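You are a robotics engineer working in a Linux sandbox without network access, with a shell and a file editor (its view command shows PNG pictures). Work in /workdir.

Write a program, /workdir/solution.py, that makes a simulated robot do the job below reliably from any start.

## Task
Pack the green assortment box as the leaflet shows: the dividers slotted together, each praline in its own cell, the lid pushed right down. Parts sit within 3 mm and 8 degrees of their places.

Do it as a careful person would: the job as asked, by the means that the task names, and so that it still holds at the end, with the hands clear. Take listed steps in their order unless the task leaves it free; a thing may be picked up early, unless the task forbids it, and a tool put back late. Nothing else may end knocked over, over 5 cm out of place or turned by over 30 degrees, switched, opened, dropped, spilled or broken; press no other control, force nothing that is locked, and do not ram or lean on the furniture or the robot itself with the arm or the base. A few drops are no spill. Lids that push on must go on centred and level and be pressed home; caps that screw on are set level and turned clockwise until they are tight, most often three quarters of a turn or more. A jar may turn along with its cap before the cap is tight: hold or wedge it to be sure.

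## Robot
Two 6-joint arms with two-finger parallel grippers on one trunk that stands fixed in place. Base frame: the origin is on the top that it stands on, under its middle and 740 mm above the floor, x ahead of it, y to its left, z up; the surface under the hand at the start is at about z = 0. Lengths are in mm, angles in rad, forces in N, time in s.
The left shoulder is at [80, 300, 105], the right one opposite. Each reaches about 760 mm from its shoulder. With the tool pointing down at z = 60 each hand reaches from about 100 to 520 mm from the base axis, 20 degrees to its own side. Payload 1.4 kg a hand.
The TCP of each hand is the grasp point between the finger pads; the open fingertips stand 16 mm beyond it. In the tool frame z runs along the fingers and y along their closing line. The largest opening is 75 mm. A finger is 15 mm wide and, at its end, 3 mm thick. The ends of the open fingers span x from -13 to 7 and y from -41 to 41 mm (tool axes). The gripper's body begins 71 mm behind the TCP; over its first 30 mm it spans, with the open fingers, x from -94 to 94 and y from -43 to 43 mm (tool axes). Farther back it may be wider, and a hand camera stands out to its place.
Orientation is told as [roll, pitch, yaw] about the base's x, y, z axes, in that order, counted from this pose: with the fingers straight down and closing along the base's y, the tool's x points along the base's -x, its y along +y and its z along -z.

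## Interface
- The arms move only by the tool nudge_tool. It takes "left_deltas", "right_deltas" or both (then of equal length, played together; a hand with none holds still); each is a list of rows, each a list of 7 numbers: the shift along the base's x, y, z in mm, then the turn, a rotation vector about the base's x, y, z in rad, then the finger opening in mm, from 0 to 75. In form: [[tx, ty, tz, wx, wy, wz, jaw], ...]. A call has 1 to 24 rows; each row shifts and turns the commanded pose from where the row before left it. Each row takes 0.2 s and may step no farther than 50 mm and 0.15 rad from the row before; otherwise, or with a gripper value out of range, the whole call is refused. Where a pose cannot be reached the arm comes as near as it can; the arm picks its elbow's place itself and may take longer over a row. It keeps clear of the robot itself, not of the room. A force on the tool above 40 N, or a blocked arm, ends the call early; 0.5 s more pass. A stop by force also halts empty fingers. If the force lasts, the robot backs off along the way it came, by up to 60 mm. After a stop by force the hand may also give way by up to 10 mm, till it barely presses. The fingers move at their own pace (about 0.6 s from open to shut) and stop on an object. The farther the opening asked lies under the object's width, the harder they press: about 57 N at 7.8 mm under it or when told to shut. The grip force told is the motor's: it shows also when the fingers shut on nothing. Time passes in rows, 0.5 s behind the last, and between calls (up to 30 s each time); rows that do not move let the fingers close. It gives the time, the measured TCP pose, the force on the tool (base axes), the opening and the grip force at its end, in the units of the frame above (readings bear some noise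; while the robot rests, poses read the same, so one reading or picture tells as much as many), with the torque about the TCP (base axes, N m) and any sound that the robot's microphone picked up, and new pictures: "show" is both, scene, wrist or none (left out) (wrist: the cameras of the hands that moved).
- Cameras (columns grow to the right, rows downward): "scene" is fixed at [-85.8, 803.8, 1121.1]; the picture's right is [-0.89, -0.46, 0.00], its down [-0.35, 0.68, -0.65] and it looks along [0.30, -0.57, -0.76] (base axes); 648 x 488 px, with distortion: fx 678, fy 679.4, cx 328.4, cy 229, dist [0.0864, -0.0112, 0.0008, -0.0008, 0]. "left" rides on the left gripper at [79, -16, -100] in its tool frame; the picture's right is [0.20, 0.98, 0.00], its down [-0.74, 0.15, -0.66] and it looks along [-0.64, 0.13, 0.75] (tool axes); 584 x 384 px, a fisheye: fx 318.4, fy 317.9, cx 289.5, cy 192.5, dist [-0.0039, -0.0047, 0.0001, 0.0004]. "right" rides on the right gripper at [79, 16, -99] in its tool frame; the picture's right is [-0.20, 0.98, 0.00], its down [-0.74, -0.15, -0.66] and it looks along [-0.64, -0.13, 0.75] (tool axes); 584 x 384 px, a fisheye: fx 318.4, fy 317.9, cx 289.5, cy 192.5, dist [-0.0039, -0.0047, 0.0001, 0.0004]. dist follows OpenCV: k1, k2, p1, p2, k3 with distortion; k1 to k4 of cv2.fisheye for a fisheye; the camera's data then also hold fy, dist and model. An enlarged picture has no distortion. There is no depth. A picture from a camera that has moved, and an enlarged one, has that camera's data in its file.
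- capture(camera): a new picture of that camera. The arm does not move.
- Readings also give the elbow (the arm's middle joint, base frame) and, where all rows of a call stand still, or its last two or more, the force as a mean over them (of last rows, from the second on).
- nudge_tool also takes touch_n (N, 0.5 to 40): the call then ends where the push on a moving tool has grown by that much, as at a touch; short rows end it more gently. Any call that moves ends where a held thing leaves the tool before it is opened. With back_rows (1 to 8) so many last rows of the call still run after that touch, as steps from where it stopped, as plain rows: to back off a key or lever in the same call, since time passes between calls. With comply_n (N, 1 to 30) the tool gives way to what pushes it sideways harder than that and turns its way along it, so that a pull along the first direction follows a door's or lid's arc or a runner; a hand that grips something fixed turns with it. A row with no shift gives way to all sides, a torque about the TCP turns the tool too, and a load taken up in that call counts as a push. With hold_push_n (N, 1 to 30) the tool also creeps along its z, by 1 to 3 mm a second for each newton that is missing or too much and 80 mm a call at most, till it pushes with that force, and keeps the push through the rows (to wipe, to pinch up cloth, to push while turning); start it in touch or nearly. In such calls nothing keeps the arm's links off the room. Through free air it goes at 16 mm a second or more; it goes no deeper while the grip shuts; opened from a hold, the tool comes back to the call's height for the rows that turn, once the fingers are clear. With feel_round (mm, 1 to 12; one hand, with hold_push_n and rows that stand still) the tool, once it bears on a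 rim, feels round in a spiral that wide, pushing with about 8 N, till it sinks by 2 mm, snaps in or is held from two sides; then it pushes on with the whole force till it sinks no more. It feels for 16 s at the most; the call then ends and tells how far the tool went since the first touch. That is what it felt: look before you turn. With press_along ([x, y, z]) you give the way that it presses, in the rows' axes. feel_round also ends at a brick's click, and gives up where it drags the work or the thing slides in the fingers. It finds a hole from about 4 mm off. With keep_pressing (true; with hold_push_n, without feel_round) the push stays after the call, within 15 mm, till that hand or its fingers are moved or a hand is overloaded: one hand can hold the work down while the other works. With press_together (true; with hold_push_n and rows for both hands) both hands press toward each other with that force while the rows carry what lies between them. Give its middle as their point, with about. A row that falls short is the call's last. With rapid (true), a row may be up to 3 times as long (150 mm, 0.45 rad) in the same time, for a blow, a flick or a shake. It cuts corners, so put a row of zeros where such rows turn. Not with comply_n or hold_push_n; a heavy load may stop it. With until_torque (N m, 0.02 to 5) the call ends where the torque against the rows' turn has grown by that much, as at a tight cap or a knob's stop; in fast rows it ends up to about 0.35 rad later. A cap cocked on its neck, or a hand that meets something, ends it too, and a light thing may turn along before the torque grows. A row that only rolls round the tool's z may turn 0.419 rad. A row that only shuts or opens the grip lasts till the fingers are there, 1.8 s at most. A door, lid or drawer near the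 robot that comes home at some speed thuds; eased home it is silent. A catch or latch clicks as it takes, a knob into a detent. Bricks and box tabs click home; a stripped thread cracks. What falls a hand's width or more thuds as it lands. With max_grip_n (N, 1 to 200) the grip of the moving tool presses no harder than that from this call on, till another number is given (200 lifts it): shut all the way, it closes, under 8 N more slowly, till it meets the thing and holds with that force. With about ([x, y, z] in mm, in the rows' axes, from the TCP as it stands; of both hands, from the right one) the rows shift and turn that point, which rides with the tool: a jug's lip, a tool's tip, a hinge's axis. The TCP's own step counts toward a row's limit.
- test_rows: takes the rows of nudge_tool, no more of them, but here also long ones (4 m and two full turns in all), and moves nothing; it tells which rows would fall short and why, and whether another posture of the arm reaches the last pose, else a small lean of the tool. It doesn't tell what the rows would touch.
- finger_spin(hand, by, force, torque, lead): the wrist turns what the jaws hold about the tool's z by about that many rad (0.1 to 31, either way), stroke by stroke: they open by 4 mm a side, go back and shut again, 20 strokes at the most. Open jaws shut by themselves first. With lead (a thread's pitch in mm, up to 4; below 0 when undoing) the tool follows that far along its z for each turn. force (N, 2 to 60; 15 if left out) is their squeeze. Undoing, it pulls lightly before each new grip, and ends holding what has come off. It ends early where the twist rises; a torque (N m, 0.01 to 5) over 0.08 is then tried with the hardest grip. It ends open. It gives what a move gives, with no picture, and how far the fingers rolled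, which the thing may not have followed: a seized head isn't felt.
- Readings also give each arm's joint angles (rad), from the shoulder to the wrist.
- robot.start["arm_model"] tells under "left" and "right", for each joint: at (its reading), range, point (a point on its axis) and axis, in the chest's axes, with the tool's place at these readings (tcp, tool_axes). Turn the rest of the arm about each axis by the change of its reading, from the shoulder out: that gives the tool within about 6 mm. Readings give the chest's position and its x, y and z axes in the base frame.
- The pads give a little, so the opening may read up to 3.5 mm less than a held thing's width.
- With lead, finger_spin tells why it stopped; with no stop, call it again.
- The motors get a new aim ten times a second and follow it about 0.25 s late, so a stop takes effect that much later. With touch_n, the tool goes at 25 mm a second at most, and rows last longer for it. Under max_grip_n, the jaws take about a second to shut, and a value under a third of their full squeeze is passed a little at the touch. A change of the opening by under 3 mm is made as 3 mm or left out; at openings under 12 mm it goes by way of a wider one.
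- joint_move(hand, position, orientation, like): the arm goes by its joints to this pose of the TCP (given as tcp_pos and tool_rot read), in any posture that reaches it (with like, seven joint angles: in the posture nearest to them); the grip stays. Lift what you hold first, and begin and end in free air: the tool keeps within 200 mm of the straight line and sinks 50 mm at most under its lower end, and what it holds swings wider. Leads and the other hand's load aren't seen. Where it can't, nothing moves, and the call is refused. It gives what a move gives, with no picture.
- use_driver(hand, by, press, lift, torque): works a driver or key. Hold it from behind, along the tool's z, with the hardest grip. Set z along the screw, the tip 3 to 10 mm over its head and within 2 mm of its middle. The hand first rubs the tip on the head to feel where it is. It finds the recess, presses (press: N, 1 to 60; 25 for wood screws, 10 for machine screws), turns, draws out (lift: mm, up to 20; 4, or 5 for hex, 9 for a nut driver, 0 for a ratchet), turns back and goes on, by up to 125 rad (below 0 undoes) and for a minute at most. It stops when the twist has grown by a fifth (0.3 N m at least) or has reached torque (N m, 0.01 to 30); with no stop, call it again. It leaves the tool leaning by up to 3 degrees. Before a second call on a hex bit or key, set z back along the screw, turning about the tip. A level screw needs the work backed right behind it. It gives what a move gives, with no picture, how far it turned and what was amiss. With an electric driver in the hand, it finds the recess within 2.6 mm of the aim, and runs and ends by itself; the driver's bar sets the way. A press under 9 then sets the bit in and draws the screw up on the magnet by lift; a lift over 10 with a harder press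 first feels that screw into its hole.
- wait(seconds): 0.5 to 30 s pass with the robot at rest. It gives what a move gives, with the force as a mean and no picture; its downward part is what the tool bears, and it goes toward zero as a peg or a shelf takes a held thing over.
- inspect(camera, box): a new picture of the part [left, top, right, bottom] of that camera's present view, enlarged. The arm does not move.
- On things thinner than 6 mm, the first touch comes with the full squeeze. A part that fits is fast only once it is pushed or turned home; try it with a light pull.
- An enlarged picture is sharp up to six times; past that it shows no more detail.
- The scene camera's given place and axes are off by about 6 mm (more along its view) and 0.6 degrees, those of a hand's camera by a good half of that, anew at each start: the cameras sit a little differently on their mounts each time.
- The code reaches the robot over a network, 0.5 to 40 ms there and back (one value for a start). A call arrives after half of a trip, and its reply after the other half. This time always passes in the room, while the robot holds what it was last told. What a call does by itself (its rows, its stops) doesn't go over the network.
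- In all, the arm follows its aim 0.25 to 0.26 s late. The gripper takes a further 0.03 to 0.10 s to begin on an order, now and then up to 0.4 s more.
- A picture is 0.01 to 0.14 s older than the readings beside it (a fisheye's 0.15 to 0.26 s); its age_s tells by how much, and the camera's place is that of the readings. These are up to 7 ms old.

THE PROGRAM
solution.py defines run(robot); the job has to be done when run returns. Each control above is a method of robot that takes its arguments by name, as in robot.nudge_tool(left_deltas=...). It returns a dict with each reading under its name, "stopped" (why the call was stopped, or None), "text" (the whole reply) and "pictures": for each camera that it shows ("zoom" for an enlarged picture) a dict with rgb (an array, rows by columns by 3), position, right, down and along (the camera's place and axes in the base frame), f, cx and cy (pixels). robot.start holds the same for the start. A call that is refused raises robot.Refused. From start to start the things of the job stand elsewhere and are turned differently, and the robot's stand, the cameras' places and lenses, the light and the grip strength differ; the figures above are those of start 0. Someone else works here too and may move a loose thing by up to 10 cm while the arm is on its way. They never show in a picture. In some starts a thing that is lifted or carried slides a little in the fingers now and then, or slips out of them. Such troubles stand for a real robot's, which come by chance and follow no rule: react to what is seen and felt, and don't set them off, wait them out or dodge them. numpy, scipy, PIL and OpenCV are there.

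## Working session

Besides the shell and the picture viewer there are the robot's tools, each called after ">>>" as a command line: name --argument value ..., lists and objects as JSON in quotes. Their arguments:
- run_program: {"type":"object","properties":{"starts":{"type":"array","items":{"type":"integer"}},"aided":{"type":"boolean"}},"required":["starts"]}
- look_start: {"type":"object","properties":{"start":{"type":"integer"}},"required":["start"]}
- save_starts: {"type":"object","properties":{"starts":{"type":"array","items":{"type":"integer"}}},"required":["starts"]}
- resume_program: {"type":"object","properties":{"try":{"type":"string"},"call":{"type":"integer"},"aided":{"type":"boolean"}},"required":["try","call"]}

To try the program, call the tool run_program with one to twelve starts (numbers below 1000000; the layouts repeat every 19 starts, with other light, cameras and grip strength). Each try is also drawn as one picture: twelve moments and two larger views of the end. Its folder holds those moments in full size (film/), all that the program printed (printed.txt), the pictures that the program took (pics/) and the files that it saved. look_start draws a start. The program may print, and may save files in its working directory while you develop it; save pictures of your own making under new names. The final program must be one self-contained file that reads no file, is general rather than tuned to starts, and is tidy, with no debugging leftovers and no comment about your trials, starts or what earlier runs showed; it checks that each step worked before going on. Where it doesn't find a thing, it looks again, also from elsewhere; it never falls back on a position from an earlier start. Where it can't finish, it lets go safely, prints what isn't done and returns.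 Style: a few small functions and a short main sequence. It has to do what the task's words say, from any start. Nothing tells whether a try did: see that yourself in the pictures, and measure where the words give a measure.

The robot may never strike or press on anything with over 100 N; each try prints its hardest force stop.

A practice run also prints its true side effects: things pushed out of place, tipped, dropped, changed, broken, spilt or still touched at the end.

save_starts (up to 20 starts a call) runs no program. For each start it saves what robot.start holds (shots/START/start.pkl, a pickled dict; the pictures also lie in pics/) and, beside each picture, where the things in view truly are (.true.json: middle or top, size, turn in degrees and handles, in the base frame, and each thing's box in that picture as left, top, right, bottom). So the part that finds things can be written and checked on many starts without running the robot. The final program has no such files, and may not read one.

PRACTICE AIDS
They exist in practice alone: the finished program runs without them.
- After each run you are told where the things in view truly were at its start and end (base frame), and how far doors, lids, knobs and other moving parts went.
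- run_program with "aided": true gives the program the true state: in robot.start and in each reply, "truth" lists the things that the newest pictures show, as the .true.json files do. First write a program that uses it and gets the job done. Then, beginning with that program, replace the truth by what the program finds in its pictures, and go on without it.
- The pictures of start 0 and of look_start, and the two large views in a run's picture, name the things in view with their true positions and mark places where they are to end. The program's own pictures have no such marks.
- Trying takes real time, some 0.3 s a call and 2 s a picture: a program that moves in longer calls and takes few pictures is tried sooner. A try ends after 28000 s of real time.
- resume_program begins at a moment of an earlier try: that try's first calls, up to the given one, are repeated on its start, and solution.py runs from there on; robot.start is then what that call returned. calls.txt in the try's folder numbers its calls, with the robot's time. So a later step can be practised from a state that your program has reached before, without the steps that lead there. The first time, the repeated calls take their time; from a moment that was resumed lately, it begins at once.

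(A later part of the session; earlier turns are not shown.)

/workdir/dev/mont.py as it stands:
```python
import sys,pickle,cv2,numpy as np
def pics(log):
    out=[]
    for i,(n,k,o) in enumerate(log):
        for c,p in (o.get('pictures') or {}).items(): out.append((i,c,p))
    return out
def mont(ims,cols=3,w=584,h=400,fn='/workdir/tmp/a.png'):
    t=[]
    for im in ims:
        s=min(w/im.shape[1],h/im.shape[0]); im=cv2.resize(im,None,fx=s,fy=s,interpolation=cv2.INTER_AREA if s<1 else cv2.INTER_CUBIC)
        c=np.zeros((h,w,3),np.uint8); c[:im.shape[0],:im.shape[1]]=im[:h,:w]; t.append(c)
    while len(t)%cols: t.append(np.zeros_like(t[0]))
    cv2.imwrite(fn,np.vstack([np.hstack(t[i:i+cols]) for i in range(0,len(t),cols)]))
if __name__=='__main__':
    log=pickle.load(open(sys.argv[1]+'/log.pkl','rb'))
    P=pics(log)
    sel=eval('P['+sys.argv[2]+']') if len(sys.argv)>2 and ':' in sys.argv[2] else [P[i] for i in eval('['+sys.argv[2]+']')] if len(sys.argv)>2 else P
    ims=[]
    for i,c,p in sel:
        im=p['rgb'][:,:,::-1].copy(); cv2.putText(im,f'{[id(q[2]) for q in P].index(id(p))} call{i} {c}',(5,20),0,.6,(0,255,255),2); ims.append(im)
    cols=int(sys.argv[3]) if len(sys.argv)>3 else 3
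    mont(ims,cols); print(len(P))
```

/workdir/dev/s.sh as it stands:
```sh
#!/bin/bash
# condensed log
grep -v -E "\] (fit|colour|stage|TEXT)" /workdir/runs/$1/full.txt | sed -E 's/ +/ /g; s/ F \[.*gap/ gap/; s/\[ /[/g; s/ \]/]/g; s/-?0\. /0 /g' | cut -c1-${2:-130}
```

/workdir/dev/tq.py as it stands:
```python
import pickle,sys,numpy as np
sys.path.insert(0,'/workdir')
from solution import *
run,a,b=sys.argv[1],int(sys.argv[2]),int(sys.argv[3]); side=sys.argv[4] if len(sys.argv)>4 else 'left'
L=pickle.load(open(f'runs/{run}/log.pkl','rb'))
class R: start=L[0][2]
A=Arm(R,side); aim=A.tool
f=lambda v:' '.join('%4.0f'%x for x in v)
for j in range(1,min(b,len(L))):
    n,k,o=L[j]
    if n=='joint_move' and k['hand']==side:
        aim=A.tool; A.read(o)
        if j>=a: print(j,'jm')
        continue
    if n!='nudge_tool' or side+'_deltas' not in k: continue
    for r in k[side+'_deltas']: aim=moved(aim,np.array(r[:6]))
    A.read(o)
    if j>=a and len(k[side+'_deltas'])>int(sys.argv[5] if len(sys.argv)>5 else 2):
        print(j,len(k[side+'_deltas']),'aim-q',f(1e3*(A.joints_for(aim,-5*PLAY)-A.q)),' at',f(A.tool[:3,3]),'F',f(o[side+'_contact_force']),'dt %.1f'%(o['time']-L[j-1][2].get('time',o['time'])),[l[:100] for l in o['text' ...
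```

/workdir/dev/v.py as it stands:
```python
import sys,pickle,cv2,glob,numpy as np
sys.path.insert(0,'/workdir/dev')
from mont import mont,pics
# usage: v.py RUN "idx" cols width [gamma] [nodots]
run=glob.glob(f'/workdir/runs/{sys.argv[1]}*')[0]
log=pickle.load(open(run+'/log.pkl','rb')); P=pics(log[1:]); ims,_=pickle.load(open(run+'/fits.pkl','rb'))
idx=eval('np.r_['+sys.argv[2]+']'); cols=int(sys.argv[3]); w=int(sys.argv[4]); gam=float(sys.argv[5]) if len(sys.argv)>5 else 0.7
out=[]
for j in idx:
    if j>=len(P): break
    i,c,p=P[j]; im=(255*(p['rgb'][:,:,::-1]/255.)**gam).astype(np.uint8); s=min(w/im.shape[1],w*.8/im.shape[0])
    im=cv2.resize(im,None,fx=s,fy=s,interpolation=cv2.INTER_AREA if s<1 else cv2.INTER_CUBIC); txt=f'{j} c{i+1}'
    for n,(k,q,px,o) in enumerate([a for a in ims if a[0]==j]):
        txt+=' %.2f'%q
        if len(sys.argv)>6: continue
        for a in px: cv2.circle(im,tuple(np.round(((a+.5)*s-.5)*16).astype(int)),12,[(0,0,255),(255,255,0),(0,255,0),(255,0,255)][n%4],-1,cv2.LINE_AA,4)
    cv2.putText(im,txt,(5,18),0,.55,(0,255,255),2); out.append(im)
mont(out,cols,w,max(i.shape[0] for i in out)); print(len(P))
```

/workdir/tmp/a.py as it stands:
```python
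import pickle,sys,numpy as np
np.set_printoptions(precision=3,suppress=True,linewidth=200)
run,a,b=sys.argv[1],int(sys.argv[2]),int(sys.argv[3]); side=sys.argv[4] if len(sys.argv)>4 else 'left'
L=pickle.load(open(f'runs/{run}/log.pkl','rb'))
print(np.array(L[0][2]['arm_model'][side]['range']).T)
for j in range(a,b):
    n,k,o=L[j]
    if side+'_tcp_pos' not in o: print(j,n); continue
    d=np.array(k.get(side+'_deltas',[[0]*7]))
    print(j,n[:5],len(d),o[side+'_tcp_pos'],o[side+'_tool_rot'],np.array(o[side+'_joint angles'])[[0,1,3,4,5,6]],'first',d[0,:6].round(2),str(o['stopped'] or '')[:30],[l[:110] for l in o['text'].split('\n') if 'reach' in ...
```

```bash
cd /workdir && python3 dev/tq.py 023_start18 1036 1060; python3 dev/tq.py 023_start17 1955 1990; python3 dev/tq.py 023_start18 1 100 left 4; python3 dev/tq.py 023_start18 1 700 right 8 | tail -42
```

```text
1041 15 aim-q  -11   60 -104  104  -32  -19  at  211  -14   55 F   -1   -4   28 dt 0.0 []
1042 jm
1043 6 aim-q   -1   16  -15   15   -9   -4  at  212  -16   60 F   -1    7   -1 dt 1.8 []
1044 5 aim-q    1   -6   -9    6   -1   -1  at  213  -16   66 F    0    2   -2 dt 1.5 []
1045 4 aim-q   -1   -4   -6    9   -2   -1  at  213  -18   88 F    1   -0   -1 dt 1.3 []
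1046 3 aim-q   -2   -4    1   11  -13   -7  at  214  -21  106 F   -0   -1   -2 dt 1.2 []
1049 24 aim-q   -4   -8    4    6   -8   19  at  274  271  135 F    3   -1    1 dt 0.0 []
1959 15 aim-q    0   32  -59   59  -20   -5  at  187   86   51 F   -3   -1   29 dt 3.5 []
1960 jm
1961 6 aim-q    3   15  -12   13   -9   -2  at  187   84   55 F   -1    4   -1 dt 1.7 []
1962 5 aim-q    1   -1   -7    8   -1   -1  at  188   83   63 F    0    1   -1 dt 1.6 []
1963 4 aim-q    2    2   -2    9   -1    1  at  190   80   87 F   -1    3   -2 dt 1.3 []
1964 3 aim-q    1   -7   -3   12   -8   -3  at  191   79  101 F   -1    0   -1 dt 1.1 []
1967 24 aim-q   -2   -3   -8    8   -1   10  at  271  270  134 F   -2    1   -3 dt 0.0 []
1 jm
5 9 aim-q    3    0   -3   -3    9   10  at  270  270  136 F    1   -0    1 dt 0.0 []
7 14 aim-q    5    6  -13   12    7   -7  at  222   57  151 F   -4    5   -4 dt 3.3 []
9 8 aim-q    6   10  -21   12    7   -3  at  268  -10  121 F   -3    7   -4 dt 0.0 []
11 15 aim-q   -2   -3   -2   -8   -4   10  at  269  270  136 F   -0   -0   -1 dt 0.0 []
38 14 aim-q   -1    0  -13    8    9  -14  at  172   64  149 F   -1    1   -2 dt 3.3 []
40 7 aim-q   -7    2  -11   -6    7   -9  at  199   18  121 F   -1    3   -1 dt 0.0 []
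42 14 aim-q   -4  -10    2   -6   -2    8  at  271  270  136 F    0    0   -0 dt 0.0 []
45 7 aim-q    5   -6    4    9   -2  -19  at  216  268  152 F    0    2   -0 dt 0.0 []
47 7 aim-q   -4   -2  -13   -9   -5   -7  at  274  291  119 F   -2    0   -1 dt 0.0 []
49 17 aim-q   -7  -12   -1  -13    3    7  at  298  294   72 F    1    1   -2 dt 0.0 []
66 6 aim-q   -2   -4   -6   -2    2    1  at  295  295   29 F   -1   -1   -0 dt 2.3 []
67 5 aim-q   -2    5  -13    9    0   -0  at  296  295   37 F   -1    1   -1 dt 1.5 []
68 5 aim-q   -1    7  -18   17    0    0  at  297  294   68 F   -0    1   -1 dt 1.6 []
69 24 aim-q    5   22  -25   23   -8  -29  at  280  138  118 F   -5    4   -3 dt 5.3 []
70 22 aim-q    1   -9   -4  -13    5  -13  at  205  -20   73 F   -2    1    0 dt 4.9 []
6 9 aim-q    6   -8    8  -12    7   13  at  271 -271  138 F    2   -0    1 dt 2.4 []
12 15 aim-q   -2   13   -6   -6    6  -12  at  320  -45   84 F   -3   -2   -1 dt 3.6 []
32 11 aim-q    1   -9   -6   -1    1    7  at  234  -22   30 F    2    2   -2 dt 2.7 []
37 15 aim-q   -0   -3    5    1  -10    5  at  273 -272  137 F    1    0    0 dt 3.5 []
43 10 aim-q   -5    3   -0    9  -19  -14  at  259 -248  116 F   -1    2   -0 dt 2.5 []
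279 10 aim-q    7   -3  -13   -6   18   18  at  267 -270  134 F   -2   -1   -2 dt 0.0 []
281 14 aim-q    1    1  -14    7    5  -11  at  170  -78  149 F   -0   -1   -2 dt 3.4 []
285 15 aim-q   -1   -4   -3   -2  -11    9  at  270 -272  136 F    0    1    0 dt 0.0 []
290 9 aim-q    0    8  -29   -2   -3    6  at  317 -307  118 F   -5    1   -3 dt 0.0 []
292 12 aim-q   -3   -7   -1  -13    6   16  at  339 -308   82 F    1    0   -0 dt 0.0 []
304 jm
308 19 aim-q    2   13  -26   14    5  -11  at  212   45   80 F   -3   -7   -3 dt 4.4 []
346 16 aim-q    6    0    5    1   -9   -4  at  214 -271  153 F    1    2    1 dt 0.0 []
350 9 aim-q    7    2  -21    5   -4    6  at  340 -336  118 F   -5    0   -3 dt 0.0 []
352 11 aim-q    4   -5    3    0    7   -1  at  241 -194  122 F    1    1    1 dt 0.0 []
354 9 aim-q    3  -11    1  -11   10  -11  at  274 -181   81 F    3    1    1 dt 0.0 []
377 13 aim-q   -1    5   -8   -3    4   12  at  187   15   79 F    0   -1    0 dt 3.2 []
401 16 aim-q   -5   -3    4    5  -11  -10  at  215 -269  152 F    2    1    2 dt 0.0 []
403 13 aim-q    5    3  -22   -3    3   -3  at  166  -90  118 F   -1   -3   -2 dt 0.0 []
405 14 aim-q    1    4   -5    9  -16   10  at  212 -303  151 F    0    0    0 dt 0.0 []
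407 9 aim-q    5    2  -17   -5   -5    9  at  313 -258  119 F   -4   -1   -3 dt 0.0 []
409 16 aim-q   -4   -7   -5   -6    3   18  at  341 -245   78 F   -0    0   -1 dt 0.0 []
421 24 aim-q   11   21  -20   14  -15  -21  at  174  -22   80 F   -2   -7   -2 dt 5.4 []
430 15 aim-q   -4   -8    1    9  -10  -13  at  274 -270  135 F    1    1    0 dt 3.5 []
441 16 aim-q    3    5   -6   -7    6   10  at  164  -42   78 F   -0   -1   -0 dt 3.9 []
448 14 aim-q   -1   -9    1    9  -13  -10  at  274 -271  135 F    1    0   -0 dt 3.4 []
459 16 aim-q    3    5   -8   -4    6    8  at  164  -42   78 F   -0    0   -0 dt 3.8 []
487 15 aim-q   -5   -4    4    8  -14  -11  at  216 -269  152 F    0    3    1 dt 0.0 []
491 17 aim-q    2  -13   -1   -7    3  -17  at  275 -311   76 F    0   -0   -1 dt 0.0 []
511 18 aim-q  548  271 -280   -2   -3  905  at  277 -209   84 F   -0   -0    0 dt 2.4 ['stopped in row 7 (right hand): the held thing left the tool; the commanded pose is now the measured ']
512 jm
519 11 aim-q   -2   -0   -7   11   -5   16  at  217 -236  150 F   -1   -0   -2 dt 2.7 []
523 16 aim-q    5   -9   -6   -9    5  -15  at  277 -281   76 F    3    0    0 dt 0.0 []
547 16 aim-q    5    6  -20    1   10   16  at  192  -40   77 F    0   -3   -1 dt 3.7 []
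571 14 aim-q   -7    0    8    5  -11  -13  at  215 -268  153 F    0    3    1 dt 0.0 []
573 10 aim-q    5   -3  -11   -5   -5   -3  at  319 -200  119 F   -2   -2   -2 dt 0.0 []
575 17 aim-q    3   -9   -9   -6    3  -17  at  340 -184   77 F    0    1   -0 dt 0.0 []
592 16 aim-q    3    9  -24   13    6   11  at  218  -10   79 F   -0   -3   -2 dt 3.8 []
620 15 aim-q   -9   -0    6    4  -10  -16  at  215 -268  153 F    0    1    1 dt 0.0 []
624 13 aim-q    2   -8   -7   -4    3  -17  at  275 -246   78 F    0   -0   -1 dt 0.0 []
640 15 aim-q    1    8  -19    7    5   15  at  239   21   80 F   -3   -5   -2 dt 3.6 []
694 16 aim-q   -5   12   -2    6   -6   -9  at  272 -270  138 F   -0    2    0 dt 3.8 []
```

```bash
cd /workdir && python3 dev/v.py 023_start13 "183,184,187,188" 2 640
```

```text
350
```

View /workdir/tmp/a.png

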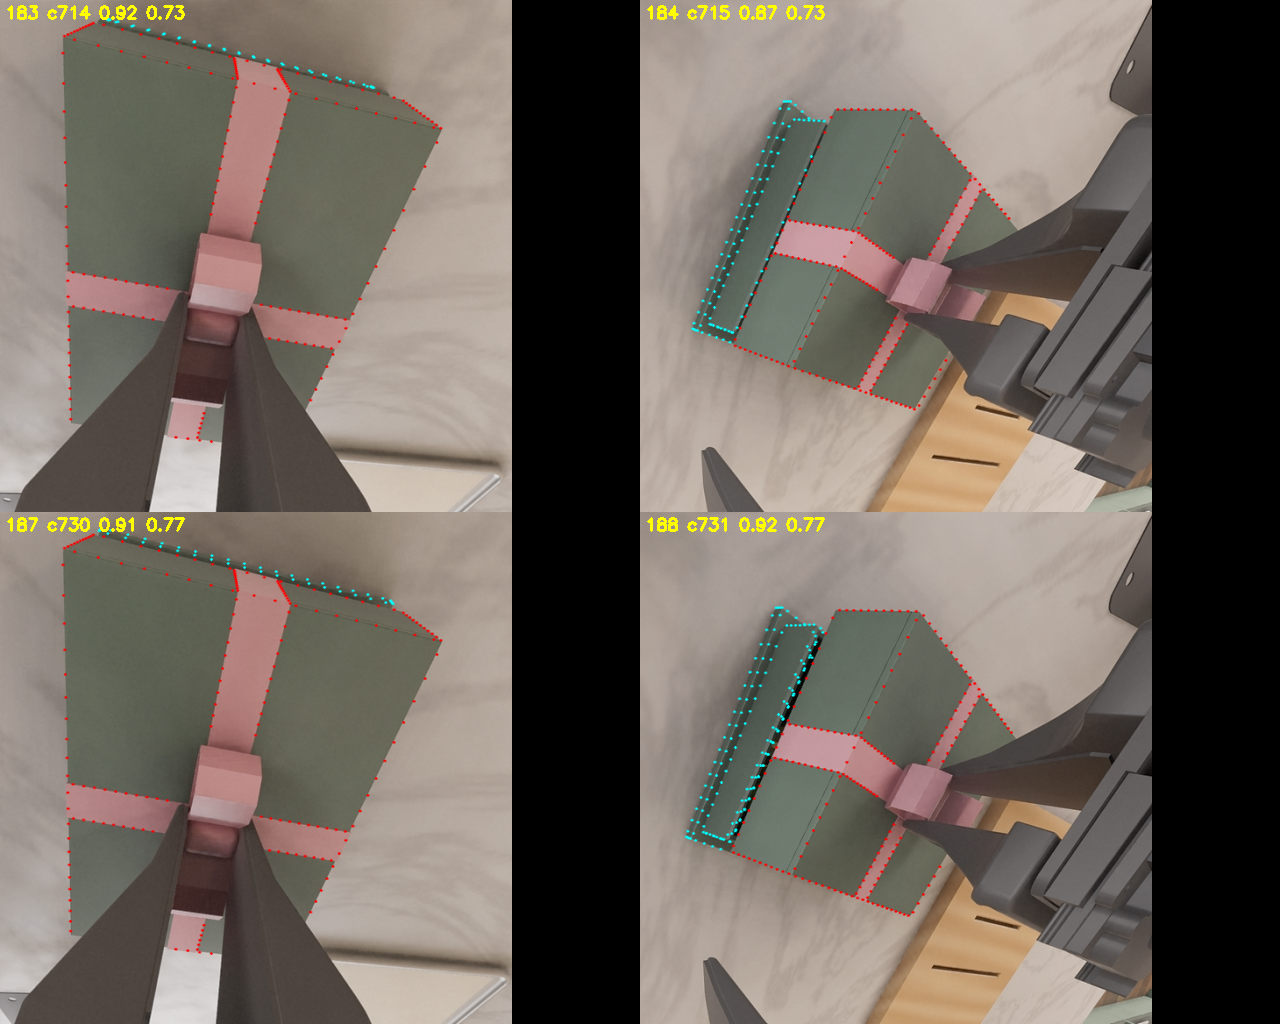

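```bash
cd /workdir && cat dev/m_lid.py; grep -n -E "RETRY|STEP|gripped" runs/023_start17/full.txt | cut -c1-120 | sed -n 1,40p; dev/s.sh 023_start17 | sed -n '/STEP dark/,/STEP pist/p' | head -40
```

```text
def steps(left, right):
    """The leaflet's order: who packs what."""
    yield left, make_divider(True, flat(z=FLOOR))
    for x in (-PITCH / 2, PITCH / 2):
        yield left, make_divider(False, flat(x, 0, FLOOR, np.pi / 2))
    for kind, column, row in (("raspberry", 1, 1), ("white", 0, 1), ("dark", -1, 1),
                              ("pistachio", -1, -1), ("orange", 0, -1), ("violet", 1, -1)):
        yield right, make_praline(kind, flat(column * PITCH, row * PITCH / 2, FLOOR))
    yield left, make_lid()


def run(robot):
    left, right = Arm(robot, "left"), Arm(robot, "right")
    left.calibrate()
    right.calibrate()
    box = make_box()
    locate_box([right, left], box)
    hints = {left: np.array([260, 270]), right: np.array([280, -250])}
    working = None
    for arm, part in list(steps(left, right))[-1:]:
        note("STEP", part.name)
        hands = [left, right] if arm is left else [right]
        if arm is not working:
            park(left), park(right)
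            if arm is left:
                note("watch", watch(right, box))
        working = arm
        for _ in range(4):
            T = find(arm, part, hints[arm], box.seen[arm.side])
            hints[arm] = T[:2, 3]
            if take(arm, part, T):
                break
        else:
            raise Trouble("take")
        lift(arm, 40)
        put_in(hands, box)
        box.contents.append(part)
    park(left)
    park(right)
3:[4] STEP long divider
9:[39] gripped long divider gap 1.7 F 23.6 held err [-0.1  0.  -0.3  0.1  0.  -0.1]
44:[84] STEP short divider
48:[102] gripped short divider gap 1.7 F 23.0 held err [ 0.4 -0.  -0.6 -0.3 -0.1 -0.2]
88:[159] STEP short divider
92:[181] gripped short divider gap 1.7 F 23.1 held err [-0.2  0.  -0.2  0.1  0.1  0. ]
147:[266] STEP raspberry praline
155:[291] gripped raspberry praline gap 21.8 F 5.3 held err [-0.6 -0.1 -0.  -0.1 -0.1  0.3]
184:[328] STEP white praline
188:[351] gripped white praline gap 25.1 F 7.4 held err [-0.8  0.  -0.2  0.   0.1 -0.2]
208:[378] STEP dark praline
212:[411] gripped dark praline gap 22.4 F 4.4 held err [-0.5 -0.   0.4 -0.1 -0.1 -0.1]
216:[417] RETRY the cameras don't show the dark praline over the box [188.3  10.1  81.4]
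222:[436] RETRY the cameras don't show the dark praline over the box [173.   14.2  79.6]
249:[480] STEP pistachio praline
253:[503] gripped pistachio praline gap 24.1 F 5.1 held err [ 0.2  0.  -0.1  0.   0.1 -0.2]
273:[525] STEP orange praline
277:[551] gripped orange praline gap 24.1 F 6.8 held err [-0.2 -0.   0.3 -0.   0.2  0. ]
297:[578] STEP violet praline
301:[597] gripped violet praline gap 21.1 F 8.6 held err [-0.3 -0.   0.4 -0.1  0.   0.1]
326:[635] STEP raspberry praline
331:[638] STEP white praline
336:[641] STEP dark praline
341:[644] STEP pistachio praline
346:[647] STEP orange praline
351:[650] STEP lid
357:[686] gripped lid gap 16.2 F 21.2 held err [-1.2  0.1 -0.5  0.1  0.1 -0.4]
458:[1043] RETRY the lid does not go in [210.9  35.5  72.1]
561:[1430] RETRY the lid does not go in [201.5  57.8  64.7]
664:[1809] RETRY the lid does not go in [191.8  72.6  70.9]
[378] STEP dark praline
[411] gripped dark praline gap 22.4 F 4.4 held err [-0.5 0 0.4 -0.1 -0.1 -0.1]
[417] in box None held [-0.5 0 28.6 -0.1 0.1 0.1] gap 22.4
[417] RETRY the cameras don't show the dark praline over the box [188.3 10.1 81.4]
[436] in box None held [-0.5 0 28.6 -0.1 0.1 0.1] gap 22.4
[436] RETRY the cameras don't show the dark praline over the box [173. 14.2 79.6]
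[455] in box [6. -12.9 47.3 0.9 1.5 4.5] held [-0.8 -0.3 28.4 0.6 0.2 -0.9] gap 22.4
[460] in box [-0.1 1.6 20.4 0.9 1.2 -0.5] held [-0.9 -0.4 28.3 0.7 -0.4 -0.7] gap 22.4
[470] in box [-1.4 0.8 7. 0.4 0 -0.4] held [-1.1 -0.2 28.7 1.2 0.1 -0.4] gap 22.4
[474] in box [0 1.1 6.3 0.4 0.6 -0.2] held [-1.2 -0.4 28.7 1.4 -0.2 -0.2] gap 22.4
[480] FINAL dark praline [0.4 0.9 0 0.2 0.4 1.1] held [-1.2 -0.4 28.7 1.4 -0.2 -0.2] gap 74.9
[480] STEP pistachio praline
[641] STEP dark praline
[644] FINAL dark praline [0.4 0.9 0 0.1 0.5 1.2] held [-2. 0.4 29.5 -1.6 -0.5 -0.2] gap 74.9
[644] STEP pistachio praline
```

```bash
cd /workdir && sed -n '212,226p' runs/023_start17/full.txt | cut -c1-170; grep -B4 -A3 "RETRY the cam" runs/023_start18/full.txt | cut -c1-170; python3 tmp/a.py 023_start17 412 418 right | cut -c1-150
```

```text
[411] gripped dark praline gap 22.4 F 4.4 held err [-0.5 -0.   0.4 -0.1 -0.1 -0.1]
[416] fit 692 [102] q 0.85 (0.78 0.93) tries 2 d [-0.3  0.4 -2.1  0.1  0.   0.3] at [-0.  0. -2.]
[417] fit 692 [103] q 0.49 (0.44 0.53) tries 18 d [ 0.1  0.1  0.3 -0.2 -0.3  0. ] at [0. 0. 0.]
[417] in box None held [-0.5  0.  28.6 -0.1  0.1  0.1] F [-1.8, -4.8, -2.6] gap 22.4
[417] RETRY the cameras don't show the dark praline over the box [188.3  10.1  81.4]
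[428] fit 692 [105] q 0.64 (0.43 0.85) tries 10 d [ 0.8  2.6  1.5 -1.7  2.2 -3. ] at [214.  28.   2.]
[431] fit 692 [106] q 0.72 (0.53 0.90) tries 4 d [13.2 -4.5  1.1  1.  -1.9  0. ] at [225.  36.   2.]
[435] fit 692 [107] q 0.85 (0.79 0.92) tries 4 d [  4.6 -11.9  -0.9   0.9  -0.1  -2.2] at [  5. -12.  -1.]
[436] fit 692 [108] q 0.47 (0.44 0.51) tries 18 d [ 0.4  0.1  0.4 -0.4 -0.3  0.1] at [0. 0. 0.]
[436] in box None held [-0.5  0.  28.6 -0.1  0.1  0.1] F [-0.8, -2.2, -1.1] gap 22.4
[436] RETRY the cameras don't show the dark praline over the box [173.   14.2  79.6]
[447] fit 692 [110] q 0.58 (0.46 0.71) tries 15 d [ 0.2  1.7  1.5 -1.4  1.4 -2.8] at [213.  28.   2.]
[450] fit 692 [111] q 0.74 (0.56 0.93) tries 4 d [15.3 -5.   1.8  0.6 -1.1 -0.2] at [226.  37.   3.]
[454] fit 692 [112] q 0.86 (0.80 0.91) tries 4 d [  5.2 -12.4  -1.3   0.5   0.7  -2.4] at [  5. -12.  -1.]
[455] fit 692 [113] q 0.70 (0.49 0.91) tries 5 d [ 0.3 -0.2 -0.4  0.1 -0.1 -0. ] at [ 0. -0. -0.]
[418] gripped dark praline gap 22.4 F 6.3 held err [-0.5 -0.2  0.3 -0.3  0.2  0. ]
[423] fit 692 [106] q 0.78 (0.72 0.84) tries 2 d [ 1.   1.5  1.3  0.4 -0.1  0.1] at [1. 2. 1.]
[424] fit 692 [107] q 0.47 (0.46 0.47) tries 18 d [-0.1  0.1 -0.   0.1 -0.   0. ] at [-0.  0. -0.]
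[424] in box None held [-0.5  0.2 28.7 -0.3 -0.2 -0. ] F [-0.5, -2.3, -0.9] gap 22.4
[424] RETRY the cameras don't show the dark praline over the box [165.2 -15.3  78.8]
[435] fit 692 [109] q 0.59 (0.44 0.74) tries 14 d [ 0.4  1.2  2.5 -4.  -0.   2.5] at [207. -26.   3.]
[438] fit 692 [110] q 0.62 (0.53 0.72) tries 11 d [ 16.9  11.  -10.9   2.5  -3.   -0.2] at [210.  -7.  -9.]
[442] fit 692 [111] q 0.43 (0.42 0.44) tries 18 d [11.1 21.6 10.1  3.5 -8.7  0.7] at [11. 22. 10.]
[442] in box None held [-0.5  0.2 28.7 -0.3 -0.2 -0. ] F [-0.2, -1.0, -0.2] gap 22.4
[442] RETRY the cameras don't show the dark praline over the box [163.8 -41.9  78.4]
[453] fit 692 [113] q 0.59 (0.44 0.74) tries 14 d [-0.4  2.5  2.6 -4.  -0.1  2.5] at [207. -26.   3.]
[456] fit 692 [114] q 0.65 (0.53 0.76) tries 14 d [18.   9.5 -9.2  2.7 -2.9 -0.1] at [212.  -7.  -7.]
[460] fit 692 [115] q 0.78 (0.68 0.87) tries 12 d [24.1 22.9  4.   3.8 -3.3  1.3] at [24. 23.  4.]
[[-2.583 -1.536  0.     0.035 -1.536  0.035 -2.059]
 [ 3.019  2.059  0.     3.054  1.536  3.107  2.059]]
412 nudge 5 [335.2, -253.2, 39.8] [-0.056, 0.005, -1.113] [0.035 0.19  1.963 1.042 1.59  1.148] first [ 3.67  0.49 14.6  -0.01 -0.02  0.01]  []
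413 nudge 5 [338.4, -251.9, 72.9] [-0.056, 0.0, -1.107] [0.042 0.166 1.854 1.171 1.593 1.148] first [ 3.01  0.64 21.05 -0.   -0.01  0.  ]  []
414 nudge 24 [195.7, 3.6, 81.2] [-0.021, 0.024, 0.813] [1.117 0.429 1.478 1.262 1.583 0.304] first [ 2.74  1.29 17.7  -0.   -0.02  0.01]  []
415 nudge 4 [188.3, 10.1, 81.4] [-0.019, 0.021, 0.885] [1.15  0.442 1.461 1.264 1.583 0.265] first [-11.01   8.12  -0.61   0.     0.     0.08]  []
416 inspect
417 inspect
```

```bash
cd /workdir && python3 dev/v.py 023_start17 "103,105,113" 3 520 && cp tmp/a.png tmp/b.png && python3 dev/v.py 023_start18 "107,109,110" 3 520 && python3 -c "
import cv2,numpy as np
a=cv2.imread('tmp/b.png');b=cv2.imread('tmp/a.png');cv2.imwrite('tmp/a.png',np.vstack([a,b]))"
```

```text
324
225
```

View /workdir/tmp/a.png

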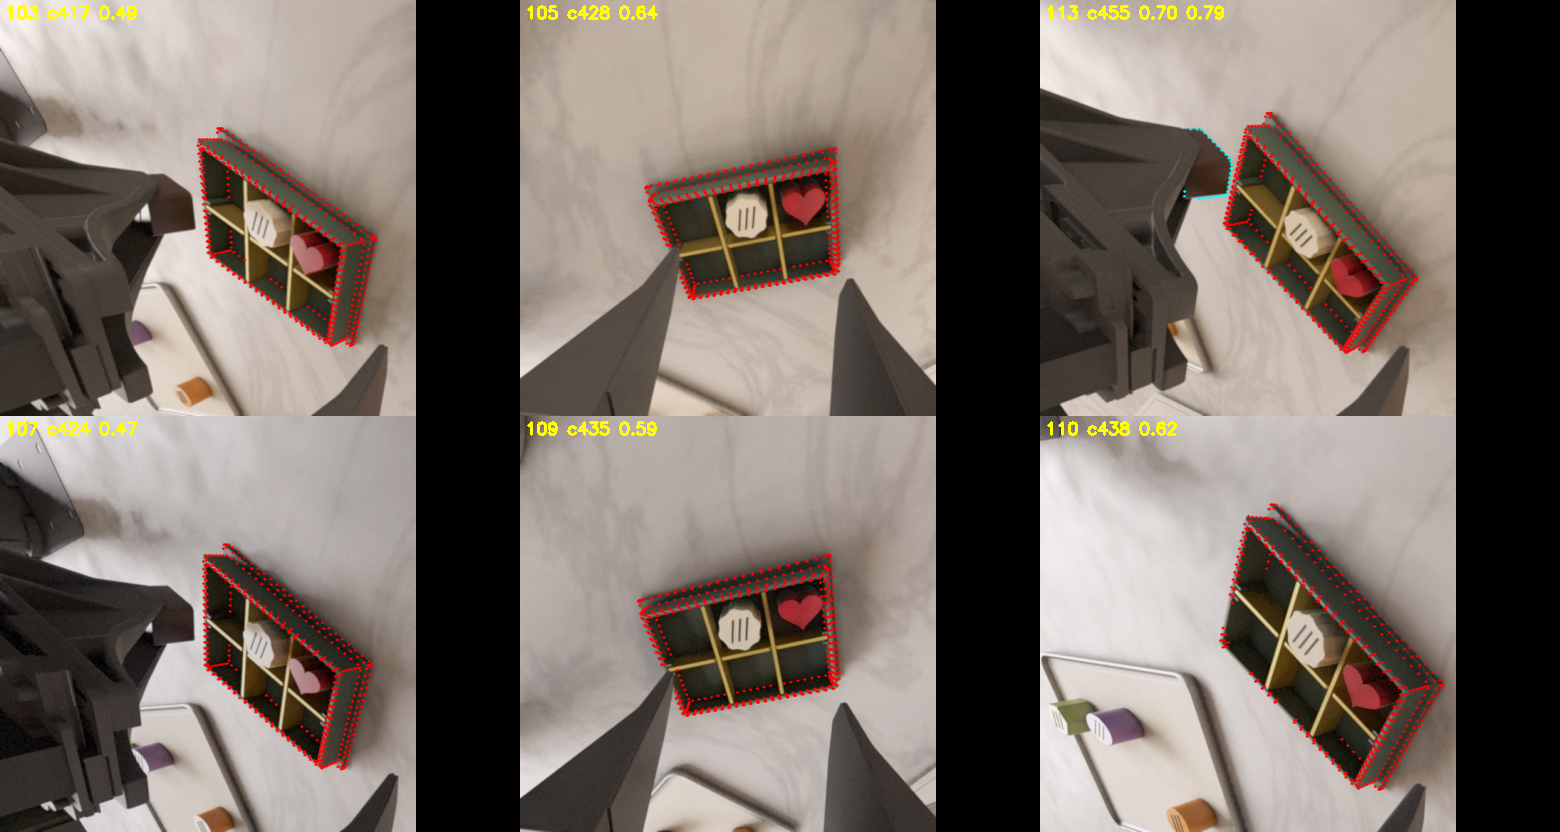

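```bash
cd /workdir; ls; wc -l src/*.py; cat src/d_arm.py
```

```text
dev
mk.sh
pics
runs
shots
solution.py
src
src_019
src_021
src_023
start0
tmp
   68 src/a_geom.py
   53 src/b_cam.py
  176 src/c_fit.py
  188 src/c_shapes.py
  203 src/d_arm.py
  300 src/e_job.py
   82 src/f_main.py
 1070 total


# ---------------------------------------------------------------- arms

PLAY = np.array([10, 28, 20, 23, 19, 15]) * 1e-3    # how far a joint's command must lead before it moves
LEAN = np.array([0, -2, -7, 1, 0, 0]) * 1e-3        # where the middle of that play lies, under the arm's weight
YIELD = np.array([.33, .55, .5, .45, .35, .42])     # the share of a short further lead that it then follows
WEIGHT = np.array([1, 1, .6, 30, 30, 50])           # mm of miss for each mm and rad
NEAR_SIDE = 290
TIP = 16


class Setback(Exception):
    """A step failed and can be tried again."""


class Trouble(Exception):
    """The job can't go on."""


class Arm:
    """One arm with its camera. All poses are in the frame of this arm's own readings."""

    def __init__(self, robot, side):
        self.robot, self.side = robot, side
        model = robot.start["arm_model"][side]
        chest = np.array(robot.start["chest position"])
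        joints = [j for j, axis in enumerate(model["axis"]) if norm(axis) > 0.5]
        self.home = np.array(model["at"])[joints]
        self.limits = np.array(model["range"])[joints].T + [[0.005], [-0.005]]
        self.pivots = np.array(model["point"])[joints] + chest
        self.axes = unit(np.array(model["axis"])[joints])
        self.home_pose = pose(model["tcp"] + chest, Rotation.from_matrix(np.array(model["tool_axes"]).T).as_rotvec())
        self.breakaway = 1.4 * PLAY + [-LEAN, LEAN]
        self.jaw, self.load, self.held, self.source = 75.0, None, None, None
        self.read(robot.start)
        self.lens = View(robot.start["pictures"][side])
        self.mount = inv(self.tool) @ self.lens.pose

    def forward(self, q):
        T, pivots, axes = np.eye(4), [], []
        for pivot, axis, angle in zip(self.pivots, self.axes, q - self.home):
            pivots.append(apply(T, pivot))
            axes.append(T[:3, :3] @ axis)
            T = T @ pose(pivot, axis * angle) @ pose(-pivot)
        T = T @ self.home_pose
        return T, np.vstack([np.cross(axes, T[:3, 3] - pivots).T, np.transpose(axes)])

    def bearing(self, point):
        return np.arctan2(*(point[:2] - self.pivots[0, :2])[::-1])

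    def joints_for(self, T, spare=1.5 * PLAY):
        """Joint angles for a pose. Where a joint's range ends, the tool leans and keeps its position."""
        low, high = self.limits + [spare, -spare]
        q = np.r_[self.bearing(T[:3, 3]) * self.axes[0, 2], self.home[1:5], self.wrist(T) * self.axes[5, 2]]
        q = np.clip(q, low, high)
        for _ in range(30):
            here, jacobian = self.forward(q)
            miss, jacobian = between(here, T) * REACH_MM, jacobian * REACH_MM[:, None]
            wanted = q + np.linalg.lstsq(jacobian, miss, rcond=None)[0]
            blocked = (q <= low) & (wanted < low) | (q >= high) & (wanted > high)
            step = np.linalg.lstsq(jacobian * ~blocked, miss, rcond=None)[0]
            q = np.clip(q + step / max(1, abs(step).max() / 0.5), low, high)
            if abs(step).max() < 1e-4:
                break
        return q

    def read(self, reply):
        self.reply = reply
        turn = Rotation.from_euler("xyz", reply[self.side + "_tool_rot"]).as_rotvec()
        self.tool = pose(reply[self.side + "_tcp_pos"], turn) @ DOWN
        self.q = self.joints_for(self.tool, -5 * PLAY)
        self.gap = reply[self.side + "_finger_gap"]

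    def holds(self, part, force):
        return self.reply[self.side + "_grasp_force"] > force and max(part.width - 9, 0.35) < self.gap < part.width + 3

    def nudge(self, rows, **options):
        rows = [np.r_[row, self.jaw].round(6).tolist() for row in rows]
        self.read(self.robot.nudge_tool(**{self.side + "_deltas": rows}, **options))

    def reset_aim(self):
        """Commands the present pose outright, so that later rows count from a known aim."""
        for _ in range(4):
            self.aim = self.tool
            with suppress(self.robot.Refused):
                return self.read(self.robot.joint_move(
                    hand=self.side, position=self.reply[self.side + "_tcp_pos"],
                    orientation=self.reply[self.side + "_tool_rot"], like=self.reply[self.side + "_joint angles"]))
            self.nudge([(15, 0, 15, 0, 0, 0)])
        raise Trouble(f"the {self.side} arm is stuck")

    def play(self, path, **options):
        rows = []
        for q in path:
            T = self.forward(np.clip(q, *self.limits))[0]
            step = between(self.aim, T)
            count = int(max(norm(step[:3]) / 49, norm(step[3:]) / 0.148)) + 1
            rows += [step / count] * count
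            self.aim = T
        for first in range(0, len(rows), 24):
            self.nudge(rows[first:first + 24], **options)
            halted = self.reply["stopped"] or "out of reach" in self.reply["text"]
            if halted:
                note("stopped", self)
                self.reset_aim()
            if self.load and not self.holds(self.load, 1):
                self.load = None
                raise Setback("the fingers hold nothing")
            if halted:
                return False
        return True

    @property
    def slack(self):
        """The offset of the joints' commands at which they rest most safely."""
        return (self.breakaway[1] - self.breakaway[0]) / 2

    def travel(self, *goals, pace=28):
        """Through the poses, each joint's command leading by its play."""
        path, q = [], self.q
        for goal in goals:
            start, q = q, self.joints_for(goal)
            count = int(max(norm(self.forward(q)[1][:3] @ (q - start)) / pace, abs(q - start).max() / 0.12)) + 1
            lead = LEAN / 2 + 0.85 * PLAY * np.clip((q - start) / 0.004, -1, 1)
            path += list(np.linspace(start, q, count + 1)[1:] + lead)
        return self.play(path + [path[-1], q + LEAN])

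    def settle(self, goal, within, taps=8):
        """Taps the joints toward a near pose, learning how hard a tap each one needs."""
        if norm(between(self.tool, goal) * WEIGHT) > 7:
            self.travel(goal, pace=10)
        target = self.joints_for(goal)
        for _ in range(taps):
            start, jacobian = self.q, self.forward(self.q)[1] * WEIGHT[:, None]
            wish = (target - start) * (abs(target - start) * norm(jacobian, axis=0) > 0.4 * within)
            if norm(jacobian @ (target - start)) < within or not wish.any():
                break
            which = (wish > 0).astype(int), np.arange(6)
            tap = np.sign(wish) * (self.breakaway[which] + np.minimum(0.8 * abs(wish) / YIELD, 2 * PLAY))
            rest = self.slack + np.clip(wish, -PLAY, PLAY) / 2
            if not self.play([start + np.where(wish, tap, rest), start + rest]):
                break
            short = (0.8 * wish - (self.q - start)) * np.sign(wish) / YIELD
            self.breakaway[which] = np.clip(self.breakaway[which] + np.clip(0.35 * short, -0.15 * PLAY, 0.15 * PLAY),
                                            0.6 * PLAY, 2.3 * PLAY)

    def fly(self, goal):
        """Up clear of everything, across by the near side of the table, and down to the goal."""
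        step = between(self.tool, goal)
        if norm(step[:2]) < 25 and abs(step[5]) < 0.3:
            return self.travel(goal)
        cruise = self.load.cruise if self.load else CRUISE
        path = [above(T, max(cruise - T[2, 3], 0)) for T in (self.tool, goal)]
        if abs(step[1]) > 120:
            halfway = self.forward(np.mean([self.joints_for(T) for T in path], axis=0))[0]
            path.insert(1, flat(min(NEAR_SIDE - halfway[0, 3], 0)) @ halfway)
        return self.travel(*path, goal)

    def fingers(self, opening, squeeze=200):
        """Brings the arm to rest, then moves the fingers alone."""
        rest = self.q + self.slack
        self.play([rest])
        self.jaw = opening
        self.play([rest], max_grip_n=squeeze)

    def press(self, force):
        self.nudge(np.zeros((15, 6)), hold_push_n=force, press_along=[0, 0, -1])
        note("pressed", self.tool[:3, 3], self.reply[self.side + "_contact_force"])
        self.reset_aim()

    def wrist(self, T):
        """How far the tool at this pose is turned against the arm."""
        return (yaw_of(T @ DOWN) - self.bearing(T[:3, 3]) + np.pi) % (2 * np.pi) - np.pi

    def reach(self, spot):
        return norm(spot - self.pivots[0, :2])

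    def look(self, points=None):
        """The whole view of the hand's camera, or an enlargement of the part that shows these points."""
        self.lens.pose = self.tool @ self.mount
        if points is None:
            picture = self.robot.capture(camera=self.side)["pictures"][self.side]
        else:
            pixels = self.lens.pixels(points)
            corner = np.clip(pixels.min(0) - 25, 0, self.lens.size - 60)
            box = np.r_[corner, np.clip(pixels.max(0) + 25, corner + 60, self.lens.size)]
            picture = self.robot.inspect(camera=self.side, box=[int(v) for v in box])["pictures"]["zoom"]
        view = View(picture)
        view.pose, view.screens = self.lens.pose, [(finger_shape(self.gap), self.tool, 0.8)]
        note("look", self, view)
        return view

    def calibrate(self):
        """Finds where the camera truly sits, from where it sees the fingers."""
        self.reset_aim()
        fingers = finger_shape(self.gap)
        view = self.look(apply(self.tool, fingers.points))
        view.screens = []
        seen = best_fit(fingers, self.tool, [view], (3, 3, 3, .005, .005, .005), 0.5)
        if seen is None:
            raise Trouble(f"the {self.side} camera does not show the fingers")
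        self.mount = inv(seen) @ self.tool @ self.mount
```

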